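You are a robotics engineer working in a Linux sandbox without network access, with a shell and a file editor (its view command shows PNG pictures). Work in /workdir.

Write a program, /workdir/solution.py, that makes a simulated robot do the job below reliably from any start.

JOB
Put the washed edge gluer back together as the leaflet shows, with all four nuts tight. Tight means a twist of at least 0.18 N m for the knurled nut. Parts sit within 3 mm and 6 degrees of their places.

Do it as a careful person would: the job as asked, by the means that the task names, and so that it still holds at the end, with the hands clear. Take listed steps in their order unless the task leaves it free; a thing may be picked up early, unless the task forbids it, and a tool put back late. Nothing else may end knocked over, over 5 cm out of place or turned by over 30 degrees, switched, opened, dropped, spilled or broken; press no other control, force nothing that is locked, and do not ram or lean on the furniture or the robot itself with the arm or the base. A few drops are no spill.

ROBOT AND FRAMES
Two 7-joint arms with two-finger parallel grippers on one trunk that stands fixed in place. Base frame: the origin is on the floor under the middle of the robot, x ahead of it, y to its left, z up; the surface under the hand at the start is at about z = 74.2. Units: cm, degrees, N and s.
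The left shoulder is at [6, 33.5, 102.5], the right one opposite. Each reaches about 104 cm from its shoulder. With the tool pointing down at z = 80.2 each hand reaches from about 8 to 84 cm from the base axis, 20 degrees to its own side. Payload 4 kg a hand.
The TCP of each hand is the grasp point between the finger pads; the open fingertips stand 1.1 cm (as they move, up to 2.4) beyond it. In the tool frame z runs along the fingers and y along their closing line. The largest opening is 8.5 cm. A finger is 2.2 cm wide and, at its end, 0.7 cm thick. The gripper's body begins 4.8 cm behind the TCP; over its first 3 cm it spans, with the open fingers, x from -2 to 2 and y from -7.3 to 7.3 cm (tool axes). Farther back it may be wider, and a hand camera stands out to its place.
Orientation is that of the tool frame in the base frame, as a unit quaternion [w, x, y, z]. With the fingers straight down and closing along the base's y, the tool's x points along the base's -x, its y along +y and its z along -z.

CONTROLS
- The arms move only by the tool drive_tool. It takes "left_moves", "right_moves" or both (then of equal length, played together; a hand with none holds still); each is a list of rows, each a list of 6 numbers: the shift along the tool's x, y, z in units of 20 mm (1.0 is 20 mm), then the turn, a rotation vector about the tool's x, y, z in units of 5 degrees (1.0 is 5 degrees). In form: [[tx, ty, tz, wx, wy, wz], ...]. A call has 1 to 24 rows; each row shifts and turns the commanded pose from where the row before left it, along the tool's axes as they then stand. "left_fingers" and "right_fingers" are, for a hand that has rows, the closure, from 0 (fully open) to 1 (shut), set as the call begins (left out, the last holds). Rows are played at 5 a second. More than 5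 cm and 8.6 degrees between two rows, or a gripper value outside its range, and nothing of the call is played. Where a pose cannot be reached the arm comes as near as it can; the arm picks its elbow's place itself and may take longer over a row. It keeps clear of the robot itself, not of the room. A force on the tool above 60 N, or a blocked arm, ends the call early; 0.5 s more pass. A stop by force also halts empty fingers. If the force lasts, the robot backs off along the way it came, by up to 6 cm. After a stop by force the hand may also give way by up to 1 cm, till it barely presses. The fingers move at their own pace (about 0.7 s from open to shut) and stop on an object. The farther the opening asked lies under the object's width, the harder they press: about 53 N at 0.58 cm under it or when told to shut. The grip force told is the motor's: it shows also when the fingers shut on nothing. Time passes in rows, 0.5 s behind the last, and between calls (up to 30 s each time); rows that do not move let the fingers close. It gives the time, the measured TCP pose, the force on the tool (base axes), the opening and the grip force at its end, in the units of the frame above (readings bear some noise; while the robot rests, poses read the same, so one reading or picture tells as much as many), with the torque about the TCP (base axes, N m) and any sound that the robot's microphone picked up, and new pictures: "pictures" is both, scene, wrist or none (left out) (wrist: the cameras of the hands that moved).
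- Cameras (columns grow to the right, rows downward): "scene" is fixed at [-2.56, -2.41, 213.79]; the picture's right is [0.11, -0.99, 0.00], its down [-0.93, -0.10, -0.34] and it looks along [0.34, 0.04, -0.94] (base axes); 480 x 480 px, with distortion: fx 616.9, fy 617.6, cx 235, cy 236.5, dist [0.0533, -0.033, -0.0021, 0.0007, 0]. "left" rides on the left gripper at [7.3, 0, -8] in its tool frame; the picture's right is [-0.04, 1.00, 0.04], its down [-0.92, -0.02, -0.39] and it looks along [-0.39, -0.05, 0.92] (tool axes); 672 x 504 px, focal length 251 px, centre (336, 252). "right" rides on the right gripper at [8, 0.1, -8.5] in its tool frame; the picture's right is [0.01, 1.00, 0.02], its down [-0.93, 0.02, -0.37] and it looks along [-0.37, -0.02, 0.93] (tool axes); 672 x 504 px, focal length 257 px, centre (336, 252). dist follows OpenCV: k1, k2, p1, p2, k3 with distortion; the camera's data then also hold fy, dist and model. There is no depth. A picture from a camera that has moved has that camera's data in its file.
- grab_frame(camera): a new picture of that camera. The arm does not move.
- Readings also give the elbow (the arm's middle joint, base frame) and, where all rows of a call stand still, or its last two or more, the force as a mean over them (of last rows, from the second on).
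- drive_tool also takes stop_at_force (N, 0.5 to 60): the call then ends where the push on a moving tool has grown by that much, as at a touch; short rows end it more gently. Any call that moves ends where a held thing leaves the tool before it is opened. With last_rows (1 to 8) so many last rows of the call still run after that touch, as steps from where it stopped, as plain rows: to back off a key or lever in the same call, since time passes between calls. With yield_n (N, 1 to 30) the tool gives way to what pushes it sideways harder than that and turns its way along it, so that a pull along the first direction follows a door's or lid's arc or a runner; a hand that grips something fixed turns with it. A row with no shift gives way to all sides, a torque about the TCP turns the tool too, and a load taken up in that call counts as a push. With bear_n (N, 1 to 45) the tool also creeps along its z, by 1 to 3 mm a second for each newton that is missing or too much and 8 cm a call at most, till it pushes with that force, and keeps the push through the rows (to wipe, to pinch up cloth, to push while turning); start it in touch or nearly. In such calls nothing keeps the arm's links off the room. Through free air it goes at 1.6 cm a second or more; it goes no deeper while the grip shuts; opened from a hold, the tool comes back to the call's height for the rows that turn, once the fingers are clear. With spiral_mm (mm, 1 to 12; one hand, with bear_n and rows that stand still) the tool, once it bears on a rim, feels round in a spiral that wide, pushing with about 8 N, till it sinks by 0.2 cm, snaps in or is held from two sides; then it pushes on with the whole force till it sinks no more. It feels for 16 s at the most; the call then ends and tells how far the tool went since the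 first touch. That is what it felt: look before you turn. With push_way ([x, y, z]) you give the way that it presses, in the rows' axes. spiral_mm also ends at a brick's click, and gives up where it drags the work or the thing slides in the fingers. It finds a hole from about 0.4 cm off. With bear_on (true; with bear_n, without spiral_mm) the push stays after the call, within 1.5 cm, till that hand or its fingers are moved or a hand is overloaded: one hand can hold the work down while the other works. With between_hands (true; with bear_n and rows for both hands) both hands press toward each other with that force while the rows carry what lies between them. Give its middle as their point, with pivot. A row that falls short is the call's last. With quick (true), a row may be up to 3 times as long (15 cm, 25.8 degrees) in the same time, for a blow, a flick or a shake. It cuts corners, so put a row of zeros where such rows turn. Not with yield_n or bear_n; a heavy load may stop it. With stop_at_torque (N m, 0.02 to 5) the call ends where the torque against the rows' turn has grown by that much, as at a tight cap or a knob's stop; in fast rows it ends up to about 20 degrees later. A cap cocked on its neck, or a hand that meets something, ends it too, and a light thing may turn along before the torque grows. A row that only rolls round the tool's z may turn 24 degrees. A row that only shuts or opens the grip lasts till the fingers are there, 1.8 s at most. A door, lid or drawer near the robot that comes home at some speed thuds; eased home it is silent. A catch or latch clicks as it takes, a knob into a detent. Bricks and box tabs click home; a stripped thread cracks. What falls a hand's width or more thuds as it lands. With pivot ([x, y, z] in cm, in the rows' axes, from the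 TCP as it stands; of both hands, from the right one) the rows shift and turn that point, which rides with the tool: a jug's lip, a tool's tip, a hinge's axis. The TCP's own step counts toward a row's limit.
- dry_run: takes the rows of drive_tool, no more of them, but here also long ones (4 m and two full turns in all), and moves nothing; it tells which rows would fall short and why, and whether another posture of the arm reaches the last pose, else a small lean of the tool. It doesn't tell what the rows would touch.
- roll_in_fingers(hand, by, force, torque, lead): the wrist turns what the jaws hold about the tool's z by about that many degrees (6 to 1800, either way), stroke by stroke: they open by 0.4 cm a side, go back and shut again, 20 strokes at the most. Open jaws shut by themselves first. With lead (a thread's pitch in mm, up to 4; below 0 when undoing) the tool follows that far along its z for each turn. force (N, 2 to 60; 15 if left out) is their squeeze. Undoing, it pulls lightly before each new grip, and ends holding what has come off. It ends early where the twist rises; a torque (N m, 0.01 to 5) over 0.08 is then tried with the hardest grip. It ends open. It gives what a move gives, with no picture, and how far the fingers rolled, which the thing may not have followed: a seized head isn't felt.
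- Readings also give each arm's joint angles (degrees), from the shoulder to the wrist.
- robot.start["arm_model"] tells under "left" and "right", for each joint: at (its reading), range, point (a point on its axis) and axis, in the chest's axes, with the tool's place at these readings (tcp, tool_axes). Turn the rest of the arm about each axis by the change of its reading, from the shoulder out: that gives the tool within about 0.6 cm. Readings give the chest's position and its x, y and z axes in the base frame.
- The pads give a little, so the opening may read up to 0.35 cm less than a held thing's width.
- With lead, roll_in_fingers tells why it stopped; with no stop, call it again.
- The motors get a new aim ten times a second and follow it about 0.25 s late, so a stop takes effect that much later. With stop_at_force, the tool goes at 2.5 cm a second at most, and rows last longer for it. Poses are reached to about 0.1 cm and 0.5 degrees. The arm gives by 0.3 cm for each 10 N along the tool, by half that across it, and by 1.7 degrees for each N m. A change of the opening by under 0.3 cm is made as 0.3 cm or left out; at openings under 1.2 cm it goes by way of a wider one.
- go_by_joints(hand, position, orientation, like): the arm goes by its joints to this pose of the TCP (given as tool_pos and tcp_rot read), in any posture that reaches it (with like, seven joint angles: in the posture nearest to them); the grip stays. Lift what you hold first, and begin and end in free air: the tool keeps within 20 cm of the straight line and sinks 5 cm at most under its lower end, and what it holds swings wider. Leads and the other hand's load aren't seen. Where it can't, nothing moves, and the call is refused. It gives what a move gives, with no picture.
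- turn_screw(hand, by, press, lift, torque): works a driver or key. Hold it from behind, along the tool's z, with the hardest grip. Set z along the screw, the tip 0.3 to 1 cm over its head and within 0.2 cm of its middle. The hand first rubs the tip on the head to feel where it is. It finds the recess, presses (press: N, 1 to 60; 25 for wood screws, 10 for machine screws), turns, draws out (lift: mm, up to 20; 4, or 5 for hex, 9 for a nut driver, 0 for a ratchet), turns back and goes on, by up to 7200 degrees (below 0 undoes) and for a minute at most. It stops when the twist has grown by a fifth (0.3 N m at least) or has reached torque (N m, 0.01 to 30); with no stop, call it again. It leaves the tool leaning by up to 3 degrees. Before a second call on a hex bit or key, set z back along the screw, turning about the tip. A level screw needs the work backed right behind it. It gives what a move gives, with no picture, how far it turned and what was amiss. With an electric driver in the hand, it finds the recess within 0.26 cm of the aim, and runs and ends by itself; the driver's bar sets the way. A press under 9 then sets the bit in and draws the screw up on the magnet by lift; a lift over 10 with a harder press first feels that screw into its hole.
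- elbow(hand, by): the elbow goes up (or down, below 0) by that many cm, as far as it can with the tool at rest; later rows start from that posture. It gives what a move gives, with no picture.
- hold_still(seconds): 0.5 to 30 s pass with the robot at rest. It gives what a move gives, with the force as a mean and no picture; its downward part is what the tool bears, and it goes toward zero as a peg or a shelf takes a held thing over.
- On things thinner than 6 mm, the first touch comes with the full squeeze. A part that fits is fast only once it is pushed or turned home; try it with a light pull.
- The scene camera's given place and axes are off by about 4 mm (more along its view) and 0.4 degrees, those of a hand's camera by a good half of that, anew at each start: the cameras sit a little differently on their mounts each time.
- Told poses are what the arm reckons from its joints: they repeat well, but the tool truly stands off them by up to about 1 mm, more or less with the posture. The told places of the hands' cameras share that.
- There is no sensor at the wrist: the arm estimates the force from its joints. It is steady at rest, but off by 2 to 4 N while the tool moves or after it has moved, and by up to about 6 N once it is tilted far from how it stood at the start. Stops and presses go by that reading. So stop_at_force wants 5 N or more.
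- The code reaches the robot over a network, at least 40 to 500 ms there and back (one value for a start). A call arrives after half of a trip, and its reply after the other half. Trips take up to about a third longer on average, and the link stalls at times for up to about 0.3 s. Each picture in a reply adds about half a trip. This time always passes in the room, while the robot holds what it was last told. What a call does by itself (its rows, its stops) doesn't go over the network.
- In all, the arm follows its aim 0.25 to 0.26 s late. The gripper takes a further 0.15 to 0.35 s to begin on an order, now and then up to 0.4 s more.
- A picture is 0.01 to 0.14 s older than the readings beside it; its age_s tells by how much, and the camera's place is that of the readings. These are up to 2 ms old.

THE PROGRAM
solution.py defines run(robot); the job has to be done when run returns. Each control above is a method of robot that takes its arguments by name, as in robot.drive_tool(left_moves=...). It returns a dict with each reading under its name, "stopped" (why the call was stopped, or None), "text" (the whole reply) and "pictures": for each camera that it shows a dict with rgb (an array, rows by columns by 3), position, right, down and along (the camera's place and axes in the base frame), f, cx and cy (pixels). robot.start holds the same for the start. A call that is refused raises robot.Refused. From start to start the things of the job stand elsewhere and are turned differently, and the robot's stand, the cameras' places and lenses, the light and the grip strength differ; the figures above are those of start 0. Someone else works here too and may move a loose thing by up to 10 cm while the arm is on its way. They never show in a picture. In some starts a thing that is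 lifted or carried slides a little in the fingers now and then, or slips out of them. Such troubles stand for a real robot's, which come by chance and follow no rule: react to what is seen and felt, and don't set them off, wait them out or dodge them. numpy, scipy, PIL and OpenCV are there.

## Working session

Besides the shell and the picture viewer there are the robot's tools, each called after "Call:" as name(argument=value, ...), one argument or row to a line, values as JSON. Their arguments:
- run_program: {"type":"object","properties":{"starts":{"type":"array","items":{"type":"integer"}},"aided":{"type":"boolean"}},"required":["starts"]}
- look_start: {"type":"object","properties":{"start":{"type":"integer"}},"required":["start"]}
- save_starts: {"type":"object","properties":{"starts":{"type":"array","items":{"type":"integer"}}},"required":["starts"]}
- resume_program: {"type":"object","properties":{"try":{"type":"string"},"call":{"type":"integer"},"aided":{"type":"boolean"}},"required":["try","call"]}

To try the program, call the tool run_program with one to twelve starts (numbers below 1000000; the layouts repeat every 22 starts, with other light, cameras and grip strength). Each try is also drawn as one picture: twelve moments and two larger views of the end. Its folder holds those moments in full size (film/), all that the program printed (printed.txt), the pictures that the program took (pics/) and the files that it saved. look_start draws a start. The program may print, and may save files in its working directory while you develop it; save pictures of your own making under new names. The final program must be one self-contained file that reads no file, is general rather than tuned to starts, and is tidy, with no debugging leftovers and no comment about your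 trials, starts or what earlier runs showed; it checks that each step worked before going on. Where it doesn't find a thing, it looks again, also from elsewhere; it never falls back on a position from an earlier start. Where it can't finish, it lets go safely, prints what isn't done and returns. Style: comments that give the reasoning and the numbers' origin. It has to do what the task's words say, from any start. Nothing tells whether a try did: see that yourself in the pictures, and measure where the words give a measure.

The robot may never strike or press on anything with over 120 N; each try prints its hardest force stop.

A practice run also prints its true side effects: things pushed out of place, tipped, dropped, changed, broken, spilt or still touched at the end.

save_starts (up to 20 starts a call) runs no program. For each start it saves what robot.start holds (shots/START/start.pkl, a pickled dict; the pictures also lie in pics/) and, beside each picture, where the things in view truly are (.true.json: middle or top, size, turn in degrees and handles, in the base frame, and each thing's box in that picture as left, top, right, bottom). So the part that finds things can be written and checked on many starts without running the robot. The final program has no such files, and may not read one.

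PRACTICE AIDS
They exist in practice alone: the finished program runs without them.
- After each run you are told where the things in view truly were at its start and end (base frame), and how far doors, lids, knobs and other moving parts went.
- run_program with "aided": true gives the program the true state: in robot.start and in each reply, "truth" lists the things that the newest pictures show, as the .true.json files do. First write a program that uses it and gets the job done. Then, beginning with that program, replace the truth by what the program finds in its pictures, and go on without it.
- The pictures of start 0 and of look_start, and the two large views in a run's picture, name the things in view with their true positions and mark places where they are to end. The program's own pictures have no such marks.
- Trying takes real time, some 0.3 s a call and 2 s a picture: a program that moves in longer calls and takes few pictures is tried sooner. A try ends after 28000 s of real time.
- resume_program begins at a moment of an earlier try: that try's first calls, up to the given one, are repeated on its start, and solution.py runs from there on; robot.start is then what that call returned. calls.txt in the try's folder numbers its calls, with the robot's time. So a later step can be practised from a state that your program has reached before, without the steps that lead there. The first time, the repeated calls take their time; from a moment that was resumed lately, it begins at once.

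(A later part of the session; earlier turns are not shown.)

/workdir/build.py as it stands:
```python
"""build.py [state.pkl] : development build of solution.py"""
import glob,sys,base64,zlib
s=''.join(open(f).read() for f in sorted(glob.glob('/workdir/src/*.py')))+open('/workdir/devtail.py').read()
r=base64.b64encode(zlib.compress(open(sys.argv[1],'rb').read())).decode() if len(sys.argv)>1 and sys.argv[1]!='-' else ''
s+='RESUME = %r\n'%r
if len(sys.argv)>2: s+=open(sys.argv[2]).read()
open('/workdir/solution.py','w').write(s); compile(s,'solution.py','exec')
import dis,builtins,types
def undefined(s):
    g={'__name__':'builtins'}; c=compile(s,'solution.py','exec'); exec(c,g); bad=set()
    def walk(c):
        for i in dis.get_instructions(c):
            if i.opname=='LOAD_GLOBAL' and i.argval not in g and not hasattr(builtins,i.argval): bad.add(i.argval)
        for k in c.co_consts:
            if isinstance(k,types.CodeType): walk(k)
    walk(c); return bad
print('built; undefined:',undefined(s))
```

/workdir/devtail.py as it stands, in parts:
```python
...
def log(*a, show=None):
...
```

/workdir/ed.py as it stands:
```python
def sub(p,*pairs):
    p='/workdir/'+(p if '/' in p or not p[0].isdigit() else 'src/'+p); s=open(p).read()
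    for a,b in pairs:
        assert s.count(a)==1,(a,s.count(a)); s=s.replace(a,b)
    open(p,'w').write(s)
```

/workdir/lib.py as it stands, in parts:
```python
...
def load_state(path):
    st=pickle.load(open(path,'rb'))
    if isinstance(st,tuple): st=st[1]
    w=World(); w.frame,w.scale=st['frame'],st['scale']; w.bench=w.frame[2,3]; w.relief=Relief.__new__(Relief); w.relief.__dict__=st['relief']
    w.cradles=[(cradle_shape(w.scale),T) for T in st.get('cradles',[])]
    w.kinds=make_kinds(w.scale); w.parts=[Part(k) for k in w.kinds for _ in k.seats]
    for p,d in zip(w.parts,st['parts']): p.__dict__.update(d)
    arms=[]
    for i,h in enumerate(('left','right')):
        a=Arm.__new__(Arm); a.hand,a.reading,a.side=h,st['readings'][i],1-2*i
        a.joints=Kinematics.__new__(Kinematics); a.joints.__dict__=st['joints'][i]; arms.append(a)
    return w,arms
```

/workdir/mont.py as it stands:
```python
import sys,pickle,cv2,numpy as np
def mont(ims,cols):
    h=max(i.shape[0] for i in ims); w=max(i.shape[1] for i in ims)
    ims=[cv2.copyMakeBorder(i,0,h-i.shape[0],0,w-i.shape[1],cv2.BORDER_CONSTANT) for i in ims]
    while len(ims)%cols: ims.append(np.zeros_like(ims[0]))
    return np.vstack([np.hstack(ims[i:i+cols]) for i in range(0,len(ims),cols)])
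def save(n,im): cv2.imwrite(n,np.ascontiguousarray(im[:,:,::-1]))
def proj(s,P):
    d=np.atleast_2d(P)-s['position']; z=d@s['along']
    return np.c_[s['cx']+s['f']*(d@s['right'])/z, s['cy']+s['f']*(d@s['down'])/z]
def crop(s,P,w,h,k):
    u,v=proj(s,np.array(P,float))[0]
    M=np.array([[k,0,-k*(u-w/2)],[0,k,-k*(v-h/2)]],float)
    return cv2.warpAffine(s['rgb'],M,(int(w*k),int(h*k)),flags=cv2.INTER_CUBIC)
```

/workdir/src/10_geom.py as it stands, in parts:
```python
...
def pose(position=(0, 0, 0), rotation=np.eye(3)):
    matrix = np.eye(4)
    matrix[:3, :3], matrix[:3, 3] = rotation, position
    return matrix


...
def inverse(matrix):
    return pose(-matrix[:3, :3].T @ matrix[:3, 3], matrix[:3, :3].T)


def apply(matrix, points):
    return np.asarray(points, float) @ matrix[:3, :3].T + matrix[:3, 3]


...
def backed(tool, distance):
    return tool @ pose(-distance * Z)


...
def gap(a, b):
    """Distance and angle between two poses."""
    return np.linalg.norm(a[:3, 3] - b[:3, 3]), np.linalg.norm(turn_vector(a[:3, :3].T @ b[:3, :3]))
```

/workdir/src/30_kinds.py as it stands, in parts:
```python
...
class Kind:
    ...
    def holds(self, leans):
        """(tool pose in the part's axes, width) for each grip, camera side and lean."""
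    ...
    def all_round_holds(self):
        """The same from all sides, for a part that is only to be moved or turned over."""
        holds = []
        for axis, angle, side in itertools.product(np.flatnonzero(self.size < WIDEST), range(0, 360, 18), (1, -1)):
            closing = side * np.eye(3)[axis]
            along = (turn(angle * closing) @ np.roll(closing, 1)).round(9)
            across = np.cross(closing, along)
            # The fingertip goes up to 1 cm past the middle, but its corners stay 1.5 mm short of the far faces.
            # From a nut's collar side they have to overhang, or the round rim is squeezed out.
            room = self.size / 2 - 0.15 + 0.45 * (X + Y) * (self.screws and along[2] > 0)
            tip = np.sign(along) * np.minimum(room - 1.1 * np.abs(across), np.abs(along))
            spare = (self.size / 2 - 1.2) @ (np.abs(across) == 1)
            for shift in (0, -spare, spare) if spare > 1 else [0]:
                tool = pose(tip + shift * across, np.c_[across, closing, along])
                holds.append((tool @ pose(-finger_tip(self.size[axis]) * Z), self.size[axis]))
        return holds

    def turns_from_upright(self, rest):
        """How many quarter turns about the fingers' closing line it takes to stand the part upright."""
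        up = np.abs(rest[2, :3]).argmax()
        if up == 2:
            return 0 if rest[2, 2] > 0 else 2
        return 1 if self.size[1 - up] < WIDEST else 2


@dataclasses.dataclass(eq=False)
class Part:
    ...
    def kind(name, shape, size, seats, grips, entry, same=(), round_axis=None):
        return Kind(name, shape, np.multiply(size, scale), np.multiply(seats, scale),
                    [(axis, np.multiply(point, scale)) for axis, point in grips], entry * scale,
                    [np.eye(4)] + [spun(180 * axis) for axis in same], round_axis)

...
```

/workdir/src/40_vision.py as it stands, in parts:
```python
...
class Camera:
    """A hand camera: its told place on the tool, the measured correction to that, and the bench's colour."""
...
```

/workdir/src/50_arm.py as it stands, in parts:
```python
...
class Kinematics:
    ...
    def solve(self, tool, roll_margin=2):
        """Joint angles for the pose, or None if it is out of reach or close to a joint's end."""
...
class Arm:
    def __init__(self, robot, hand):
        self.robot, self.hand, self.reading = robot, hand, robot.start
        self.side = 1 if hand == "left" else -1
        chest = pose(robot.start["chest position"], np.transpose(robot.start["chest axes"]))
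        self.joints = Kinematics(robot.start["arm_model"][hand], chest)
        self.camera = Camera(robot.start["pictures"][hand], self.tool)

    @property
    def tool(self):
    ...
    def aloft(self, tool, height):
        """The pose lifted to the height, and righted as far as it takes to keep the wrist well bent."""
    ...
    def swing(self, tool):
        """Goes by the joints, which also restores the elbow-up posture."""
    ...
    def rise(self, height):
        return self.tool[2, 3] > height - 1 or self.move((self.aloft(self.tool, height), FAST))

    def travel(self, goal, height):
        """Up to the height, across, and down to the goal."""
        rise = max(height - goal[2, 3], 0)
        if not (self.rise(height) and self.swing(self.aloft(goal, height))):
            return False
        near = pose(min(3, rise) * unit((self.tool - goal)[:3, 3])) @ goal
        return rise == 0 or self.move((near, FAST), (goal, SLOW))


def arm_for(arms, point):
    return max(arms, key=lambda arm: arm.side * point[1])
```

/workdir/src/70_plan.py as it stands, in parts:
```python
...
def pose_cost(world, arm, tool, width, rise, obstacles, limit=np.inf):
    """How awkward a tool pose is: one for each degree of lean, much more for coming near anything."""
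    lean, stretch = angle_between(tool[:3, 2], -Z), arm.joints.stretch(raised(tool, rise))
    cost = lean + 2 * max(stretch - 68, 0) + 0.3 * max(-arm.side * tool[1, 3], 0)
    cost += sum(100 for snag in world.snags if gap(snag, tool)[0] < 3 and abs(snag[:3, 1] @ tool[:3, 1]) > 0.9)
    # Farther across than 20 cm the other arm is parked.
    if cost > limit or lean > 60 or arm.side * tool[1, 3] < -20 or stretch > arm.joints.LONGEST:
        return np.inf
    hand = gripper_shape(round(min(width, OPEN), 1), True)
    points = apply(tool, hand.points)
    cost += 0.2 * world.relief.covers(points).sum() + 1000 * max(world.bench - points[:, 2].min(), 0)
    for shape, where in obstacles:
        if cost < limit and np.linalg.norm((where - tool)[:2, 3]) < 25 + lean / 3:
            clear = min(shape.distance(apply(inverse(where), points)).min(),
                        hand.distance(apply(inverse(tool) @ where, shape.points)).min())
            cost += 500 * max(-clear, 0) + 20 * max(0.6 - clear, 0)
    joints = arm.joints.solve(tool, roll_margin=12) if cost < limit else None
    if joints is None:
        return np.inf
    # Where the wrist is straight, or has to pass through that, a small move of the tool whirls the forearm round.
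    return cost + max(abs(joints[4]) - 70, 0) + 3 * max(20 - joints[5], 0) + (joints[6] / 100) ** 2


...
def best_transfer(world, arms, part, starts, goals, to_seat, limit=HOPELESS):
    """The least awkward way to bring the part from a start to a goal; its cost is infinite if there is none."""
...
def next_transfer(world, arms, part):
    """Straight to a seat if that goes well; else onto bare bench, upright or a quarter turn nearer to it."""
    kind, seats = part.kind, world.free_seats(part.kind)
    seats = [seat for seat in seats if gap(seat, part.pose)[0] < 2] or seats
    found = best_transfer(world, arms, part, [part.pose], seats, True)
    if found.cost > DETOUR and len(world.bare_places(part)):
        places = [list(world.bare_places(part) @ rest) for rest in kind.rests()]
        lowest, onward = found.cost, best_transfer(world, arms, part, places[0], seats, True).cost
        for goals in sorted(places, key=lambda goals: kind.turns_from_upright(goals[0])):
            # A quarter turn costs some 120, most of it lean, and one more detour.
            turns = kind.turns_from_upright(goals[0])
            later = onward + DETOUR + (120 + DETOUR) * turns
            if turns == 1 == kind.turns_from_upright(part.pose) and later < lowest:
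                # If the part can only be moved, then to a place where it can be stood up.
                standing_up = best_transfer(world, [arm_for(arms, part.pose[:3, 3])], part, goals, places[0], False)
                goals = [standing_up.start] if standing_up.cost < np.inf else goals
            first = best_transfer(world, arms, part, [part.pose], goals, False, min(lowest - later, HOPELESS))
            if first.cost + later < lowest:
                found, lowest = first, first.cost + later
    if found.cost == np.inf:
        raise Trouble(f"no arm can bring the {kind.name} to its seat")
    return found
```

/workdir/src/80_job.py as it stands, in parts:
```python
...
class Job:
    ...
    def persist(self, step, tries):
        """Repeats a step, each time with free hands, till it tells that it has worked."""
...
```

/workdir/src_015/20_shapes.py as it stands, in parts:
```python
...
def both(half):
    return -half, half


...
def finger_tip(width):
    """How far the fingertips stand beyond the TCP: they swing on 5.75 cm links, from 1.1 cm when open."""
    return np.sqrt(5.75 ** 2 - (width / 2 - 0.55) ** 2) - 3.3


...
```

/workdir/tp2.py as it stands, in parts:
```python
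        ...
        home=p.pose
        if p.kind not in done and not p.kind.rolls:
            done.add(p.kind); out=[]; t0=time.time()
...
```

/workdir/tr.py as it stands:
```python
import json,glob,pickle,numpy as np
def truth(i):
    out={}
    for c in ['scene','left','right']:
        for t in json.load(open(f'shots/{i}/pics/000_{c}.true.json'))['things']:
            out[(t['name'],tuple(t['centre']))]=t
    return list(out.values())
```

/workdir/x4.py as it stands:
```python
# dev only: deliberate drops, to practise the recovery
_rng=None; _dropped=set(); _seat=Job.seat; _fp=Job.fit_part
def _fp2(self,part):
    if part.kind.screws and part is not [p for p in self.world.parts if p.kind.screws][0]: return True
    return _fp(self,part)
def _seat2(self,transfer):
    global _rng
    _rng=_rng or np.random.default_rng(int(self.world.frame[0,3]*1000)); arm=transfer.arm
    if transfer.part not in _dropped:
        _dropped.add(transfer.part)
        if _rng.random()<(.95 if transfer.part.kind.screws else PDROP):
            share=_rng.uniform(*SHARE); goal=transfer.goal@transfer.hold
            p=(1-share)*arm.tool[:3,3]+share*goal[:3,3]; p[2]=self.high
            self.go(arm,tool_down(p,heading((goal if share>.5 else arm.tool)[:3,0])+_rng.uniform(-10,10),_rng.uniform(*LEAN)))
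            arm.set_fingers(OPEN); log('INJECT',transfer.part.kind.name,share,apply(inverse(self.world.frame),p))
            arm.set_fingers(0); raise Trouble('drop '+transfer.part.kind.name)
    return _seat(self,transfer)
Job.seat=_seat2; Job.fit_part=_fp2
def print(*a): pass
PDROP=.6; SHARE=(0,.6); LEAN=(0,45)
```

View /workdir/runs/024_start2/film.png

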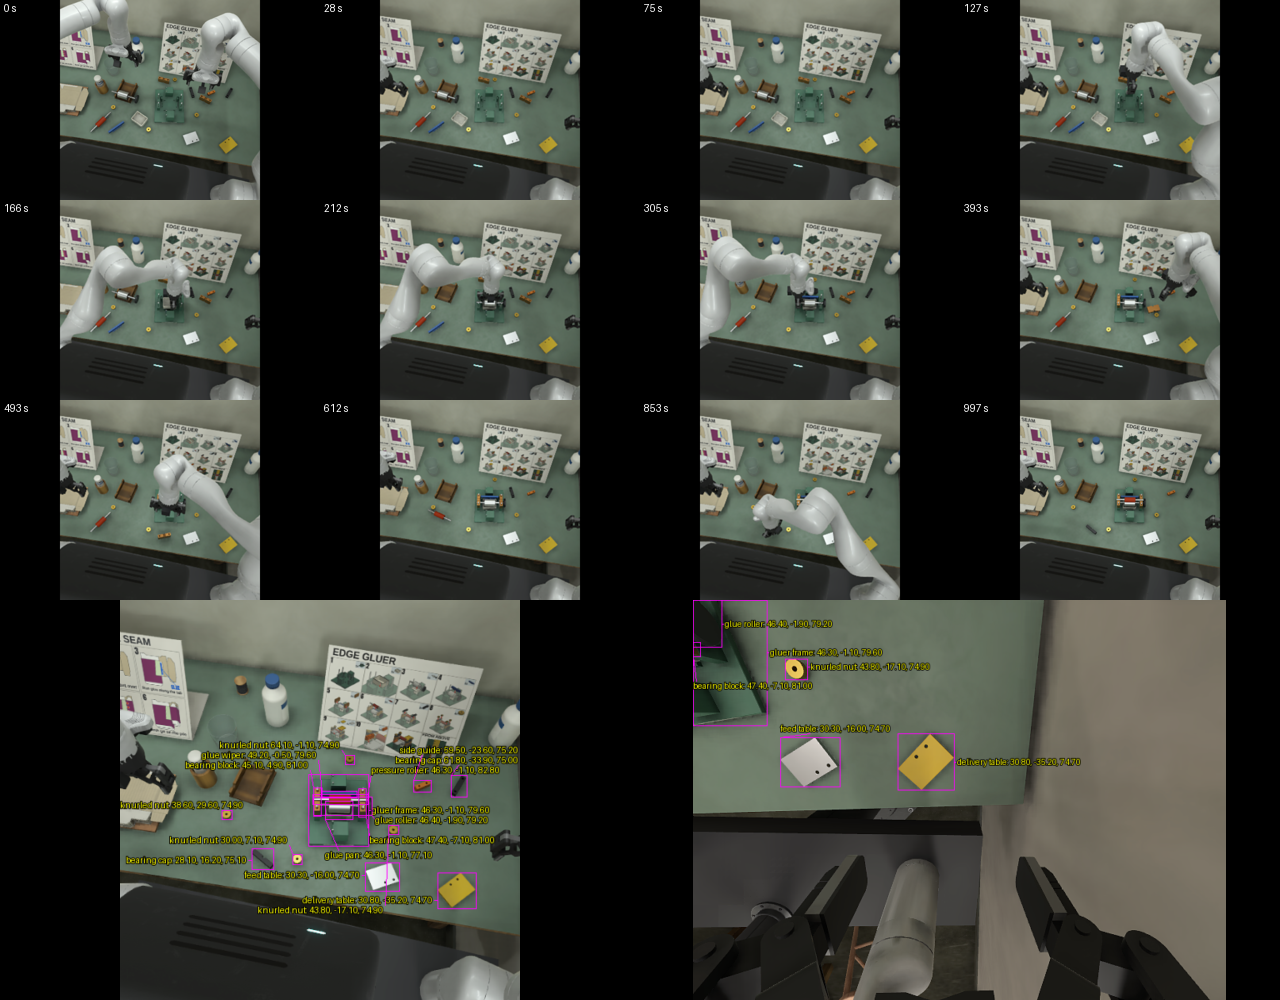

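```bash
cd /workdir && cat > t15.py <<'E'
from lib import *
w,arms=load_state('runs/024_start2/state_348.pkl')
p=[p for p in w.parts if p.seat is None][0]
for k in range(3):
    t=next_transfer(w,arms,p); a=t.arm
    for T in (backed(t.start@t.hold,8),):
        A=a.aloft(T,w.bench+26)
        print(a.hand,t.cost,apply(T,a.joints.wrist).round(1),apply(A,a.joints.wrist).round(1),a.joints.solve(A).round())
print(arms[0].joints.wrist)
E
python t15.py; grep -E "plan|inspect|TROUBLE|INJECT" runs/024_start5/log.txt | head -14 | cut -c1-200;  grep -E "plan|inspect|TROUBLE|INJECT" runs/024_start8/log.txt | head -14 | cut -c1-200
```

```text
right 103.12541181995819 [  6.5  27.3 108.1] [  6.5  27.3 125.4] [89. 45.  0. 58. 32. 95. 61.]
right 107.559140774848 [  6.5  27.3 108.1] [  6.5  27.3 125.4] [89. 45.  0. 58. 32. 95. 61.]
right 103.1181559054458 [  6.5  27.3 108.1] [  6.5  27.3 125.4] [89. 45.  0. 58. 32. 95. 61.]
[ -0.01405091   0.01023319 -30.95001612]
c42 131s plan glue pan 6.20 left <[-1.50 0.00 1.75] yaw 0.0 tilt 180.0> 
c63 187s plan glue roller 16.34 left <[1.87 -0.00 1.74] yaw 180.0 tilt 180.0> 
c83 239s plan glue wiper 74.78 left <[3.83 -0.00 2.64] yaw 180.0 tilt 180.0> 
c95 270s INJECT glue wiper 0.12 [-16.47 -17.19 26.00]
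c96 273s TROUBLE drop glue wiper
c115 321s inspect glue wiper 0.99 <[41.68 14.56 74.97] yaw 134.6 tilt 177.8> vs truth [-0.01 -0.03 -0.02] yaw 135 tilt 180 #15
c115 321s plan glue wiper 116.22 right <[0.85 0.00 -2.03] yaw 180.0 tilt 36.0> [DETOUR <[49.00 -14.00 79.33] yaw 106.5 tilt 90.0>]
c123 350s TROUBLE the fingers did not get round the glue wiper
c144 409s inspect glue wiper 0.99 <[41.68 14.59 74.96] yaw 134.6 tilt 178.3> vs truth [-0.01 -0.00 -0.03] yaw 135 tilt 180 #17
c144 409s plan glue wiper 26.34 right <[-3.47 0.00 -1.85] yaw 0.0 tilt 0.0> [DETOUR <[49.00 -14.00 75.41] yaw 42.2 tilt 180.0>]
c155 440s TROUBLE the fingers missed the glue wiper
c175 492s inspect glue wiper 0.97 <[41.87 14.80 74.95] yaw 133.9 tilt 178.0> vs truth [-0.03 0.01 -0.04] yaw 134 tilt 180 #19
c175 492s plan glue wiper 24.63 left <[-3.47 0.00 -1.85] yaw 0.0 tilt 0.0> [DETOUR <[43.00 19.00 75.41] yaw 0.1 tilt 180.0>]
c185 527s TROUBLE the fingers missed the glue wiper
c42 126s plan glue pan 3.70 left <[-1.48 -0.00 1.76] yaw 180.0 tilt 180.0> 
c55 164s INJECT glue pan 0.53 [-1.36 -7.20 26.00]
c56 167s TROUBLE drop glue pan
c75 222s inspect glue pan 0.95 <[35.30 14.06 75.25] yaw -78.3 tilt 0.4> vs truth [-0.00 0.06 0.05] #3
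c75 222s plan glue pan 6.75 left <[-1.48 0.00 1.76] yaw 0.0 tilt 180.0> 
c96 273s plan glue roller 11.02 left <[0.65 0.00 1.75] yaw 0.0 tilt 180.0> 
c108 298s INJECT glue roller 0.02 [-19.83 -1.35 26.00]
c109 301s TROUBLE drop glue roller
c128 353s inspect glue roller 0.86 <[46.85 26.03 75.91] yaw 122.5 tilt 90.0> vs truth [-0.03 0.01 -0.06] yaw 122 tilt 36 #12
c128 353s plan glue roller 10.87 left <[0.65 0.00 1.75] yaw 0.0 tilt 180.0> 
c149 414s plan glue wiper 80.74 left <[3.79 -0.00 2.63] yaw 180.0 tilt 180.0> 
c161 444s INJECT glue wiper 0.15 [13.20 -9.95 26.00]
c162 447s TROUBLE drop glue wiper
c182 500s inspect glue wiper 0.98 <[57.45 -11.87 74.55] yaw -97.5 tilt 178.6> vs truth [0.02 -0.01 0.06] yaw -98 tilt 180 #21
```

```bash
cd /workdir && cp -r src src_024 && cat > e1.py <<'E'
from ed import sub
sub('30_kinds.py',
('''                tool = pose(tip + shift * across, np.c_[across, closing, along])
                holds.append((tool @ pose(-finger_tip(self.size[axis]) * Z), self.size[axis]))
        return holds
''','''                tool = pose(tip + shift * across, np.c_[across, closing, along])
                # The wiper's lip has to be either well between the pads or well clear of them.
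                (low, high), doubtful = (self.span(tool, margin) for margin in (-0.15, 0.3))
                if np.allclose((low, high), doubtful, atol=0.1):
                    holds.append((tool @ pose((0, (low + high) / 2, -finger_tip(high - low))), high - low))
        return holds

    def span(self, tips, margin):
        """Where along their closing line the pads, grown by margin, meet the part; tips is the pose of their ends."""
        x, y, z = apply(inverse(tips), self.shape.points).T
        met = [*y[(np.abs(x) < 1.1 + margin) & (z < margin)], *both(np.abs(tips[:3, 1]) @ self.size / 2)]
        return min(met), max(met)
'''))
sub('50_arm.py',
('''        self.camera = Camera(robot.start["pictures"][hand], self.tool)
''','''        self.camera = Camera(robot.start["pictures"][hand], self.tool)
        self.refusals = []  # poses that the robot found no way to
'''),
('''        if not (self.rise(height) and self.swing(self.aloft(goal, height))):
            return False
''','''        try:
            if not (self.rise(height) and self.swing(self.aloft(goal, height))):
                return False
        except self.robot.Refused:
            self.refusals.append(goal)
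            raise
'''))
sub('70_plan.py',
('''    # Farther across than 20 cm the other arm is parked.
    if cost > limit''','''    cost += sum(200 for refused in arm.refusals if np.less(gap(refused, tool), (15, 30)).all())
    # The wrist has to stay ahead of the trunk, and farther across than 20 cm the other arm is parked.
    wrist = apply(tool, arm.joints.wrist)
    cost += 10 * (max(23 - wrist[0], 0) + max(-20 - arm.side * wrist[1], 0))
    if cost > limit'''),
('''            if turns == 1 == kind.turns_from_upright(part.pose) and later < lowest:
                # If the part can only be moved, then to a place where it can be stood up.
                standing_up = best_transfer(world, [arm_for(arms, part.pose[:3, 3])], part, goals, places[0], False)
                goals = [standing_up.start] if standing_up.cost < np.inf else goals
''','''            if 0 < turns == kind.turns_from_upright(part.pose) and later < lowest:
                # If the part can only be moved, then to a place where it can be turned.
                nearer = [place for same in places for place in same if kind.turns_from_upright(place) == turns - 1]
                turning = best_transfer(world, [arm_for(arms, part.pose[:3, 3])], part, goals, nearer, False)
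                goals = [turning.start] if turning.cost < np.inf else goals
'''))
E
python e1.py
sed -i 's/a.robot, a.hand, a.reading, a.side = robot, hand, st\[.readings.\]\[i\], 1 - 2 \* i/&; a.refusals = []/' devtail.py
sed -i "s/a.hand,a.reading,a.side=h,st\['readings'\]\[i\],1-2\*i/&; a.refusals=[]/" lib.py
grep -n refusals devtail.py lib.py | cut -c1-150; python t15.py; (time python tp2.py 2 5) 2>&1 | cut -c1-330
```

```text
devtail.py:63:        i = hand == 'right'; a.robot, a.hand, a.reading, a.side = robot, hand, st['readings'][i], 1 - 2 * i; a.refusals = []
lib.py:56:        a=Arm.__new__(Arm); a.hand,a.reading,a.side=h,st['readings'][i],1-2*i; a.refusals=[]
right 11.641557346846875 [ 28.1  16.2 115.2] [ 28.1  16.2 131.3] [ 66.  33.   0.  68.  -0.  78. -93.]
right 9.715339622443807 [ 28.1  16.2 115.2] [ 28.1  16.2 131.3] [66. 33.  0. 68. -0. 78. 87.]
right 9.937699298756545 [ 28.1  16.2 115.2] [ 28.1  16.2 131.3] [66. 33.  0. 68. -0. 78. 87.]
[ -0.01405091   0.01023319 -30.95001612]
2 glue pan [00-1] l97(36/54) l148(36/54) l12(0/0); [010] l1(0/0) l105(54/36) l13(0/0); [-100] l102(54/36) l5(0/0) 12s
2 glue wiper [00-1] l108(36/54) l16(0/0) l17(0/0) r15(0/0) r17(0/0); [010] l109(36/54) l18(0/0) l17(0/0) l17(0/0) r15(0/0); [0-10] l114(36/54) l17(0/0) l17(0/0) r16(0/0) r16(0/0); [-100] l53(18/18) l16(0/0) l15(0/0) l15(0/0) l15(0/0); [100] l52(18/18) l16(0/0) l17(0/0) r15(0/0) l17(0/0) 54s
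2 bearing block [010] l117(54/36) l2(0/0); [-100] l6(0/0) l99(36/54) l2(0/0) 14s
2 bearing cap [00-1] r155(54/36) r23(0/0) l100(36/54) l4(0/0); [010] r16(0/0) l121(36/54) l3(0/0); [-100] r15(0/0) r115(36/54) r11(0/0) 24s
2 knurled nut [00-1] r94(54/36) r2(0/0) l93(36/54) l1(0/0); [010] r1(0/0) r98(36/54) r0(0/0) 74s
2 delivery table [00-1] r106(36/54) r110(36/54) r31(12/12); [010] r20(0/0) r97(36/54) r1(0/0); [0-10] r118(36/54) r1(0/0); [-100] r119(36/54) r0(0/0) r100(54/36) r1(0/0); [100] r118(36/54) r108(54/36) l3(0/0) 10s
2 feed table [00-1] r94(36/54) r100(54/36) r2(0/0); [010] r93(54/36) r2(0/0); [0-10] r129(36/54) r3(0/0); [-100] l9(0/0) r100(36/54) r5(0/0); [100] l8(0/0) r94(36/54) r1(0/0) 23s
2 side guide [010] r136(36/54) r4(0/0); [-100] r154(36/54) l5(0/0) 3s
5 glue pan [00-1] r92(36/54) r95(54/36) r4(0/0); [010] r97(54/36) r5(0/0); [-100] r94(36/54) r5(0/0) 7s
5 glue wiper [00-1] l109(36/54) l16(0/0) l15(0/0) l17(0/0) l17(0/0); [010] l115(36/54) l15(0/0) l16(0/0) l15(0/0) l15(0/0); [0-10] l108(36/54) l15(0/0) l16(0/0) l15(0/0) l15(0/0); [-100] l15(0/0) l15(0/0) l15(0/0) l15(0/0) l15(0/0); [100] l15(0/0) l16(0/0) l16(0/0) l15(0/0) l15(0/0) 54s
5 bearing block [010] l129(54/36) r4(0/0); [-100] r104(54/36) r5(0/0) 2s
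5 bearing cap [00-1] l133(54/36) l2(0/0) l98(36/54) l5(0/0); [010] l67(0/0) l113(54/36) r8(0/0); [-100] l45(0/0) l104(36/54) l6(0/0) 21s
5 knurled nut [00-1] l96(36/54) l104(39/54) l0(0/0); [010] l99(36/54) l1(0/0) 24s
5 delivery table [00-1] r94(36/54) r95(36/54) l5(0/0); [010] r7(0/0) r97(54/36) l3(0/0); [0-10] l98(36/54) l2(0/0); [-100] r1(0/0) r97(36/54) l5(0/0); [100] r95(36/54) l6(0/0) 15s
5 feed table [00-1] r94(36/54) r99(54/36) r2(0/0); [010] r94(36/54) r3(0/0); [0-10] r2(0/0) r99(54/36) r3(0/0); [-100] r4(0/0) r94(36/54) l5(0/0); [100] r4(0/0) r106(36/54) r2(0/0) 18s
5 side guide [010] r110(36/54) r5(0/0); [-100] r97(36/54) l8(0/0) 2s

real	6m6.066s
user	6m3.561s
sys	0m2.644s
```

```bash
cd /workdir && cat > e1.py <<'E'
from ed import sub
sub('30_kinds.py',
('''                tool = pose(tip + shift * across, np.c_[across, closing, along])
                # The wiper's lip has to be either well between the pads or well clear of them.
                (low, high), doubtful = (self.span(tool, margin) for margin in (-0.15, 0.3))
                if np.allclose((low, high), doubtful, atol=0.1):
                    holds.append((tool @ pose((0, (low + high) / 2, -finger_tip(high - low))), high - low))
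''','''                # The wiper's lip has to be either well between the pads or well clear of them.
                for back in (0, 0.7):
                    tips = pose(tip + shift * across - back * along, np.c_[across, closing, along])
                    (low, high), widest = self.span(tips, -0.15), self.span(tips, 0.25)
                    if np.allclose((low, high), widest, atol=0.1):
                        holds.append((tips @ pose((0, (low + high) / 2, -finger_tip(high - low))), high - low))
                        break
'''))
E
python e1.py; sed -i 's/if p.kind not in done and not p.kind.rolls:/if p.kind not in done and not p.kind.rolls and os.environ.get("K","") in p.kind.name:/; s/^from lib import \*/from lib import *\nimport os/' tp2.py; K=wiper python tp2.py 2 5 8 | cut -c1-400
cat >> x4.py <<'E'
def _assemble(self):
    if self.persist(self.survey,3):
        for part in self.world.parts:
            if not self.persist(functools.partial(self.fit_part,part),11):
                log('GAVEUP',part.kind.name)
                if part.kind.name in ('bearing block','bearing cap','feed table'): return
Job.assemble=_assemble
E
python build.py - x4.py
```

```text
2 glue wiper [00-1] l131(36/54) l22(0/0) l115(54/36) l50(0/0); [010] l115(36/54) l21(0/0) l115(54/36) l53(0/0); [0-10] l109(36/54) l182(36/54) l50(0/0); [-100] l116(54/36) l54(0/0); [100] l52(18/18) l117(54/36) l51(0/0) 13s
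5 glue wiper [00-1] l108(36/54) l118(54/36) l68(0/0); [010] l108(36/54) l15(0/0) l119(54/36) l68(0/0); [0-10] l113(36/54) l15(0/0) l118(54/36) l68(0/0); [-100] r180(36/54) r67(0/0); [100] l118(54/36) l68(0/0) 20s
built; undefined: set()Traceback (most recent call last):
  File "/workdir/tp2.py", line 7, in <module>
    st=pickle.load(open(f'runs/014_start{i}/state_42.pkl','rb'))
                   ~~~~^^^^^^^^^^^^^^^^^^^^^^^^^^^^^^^^^^^^^^^^
FileNotFoundError: [Errno 2] No such file or directory: 'runs/014_start8/state_42.pkl'
```

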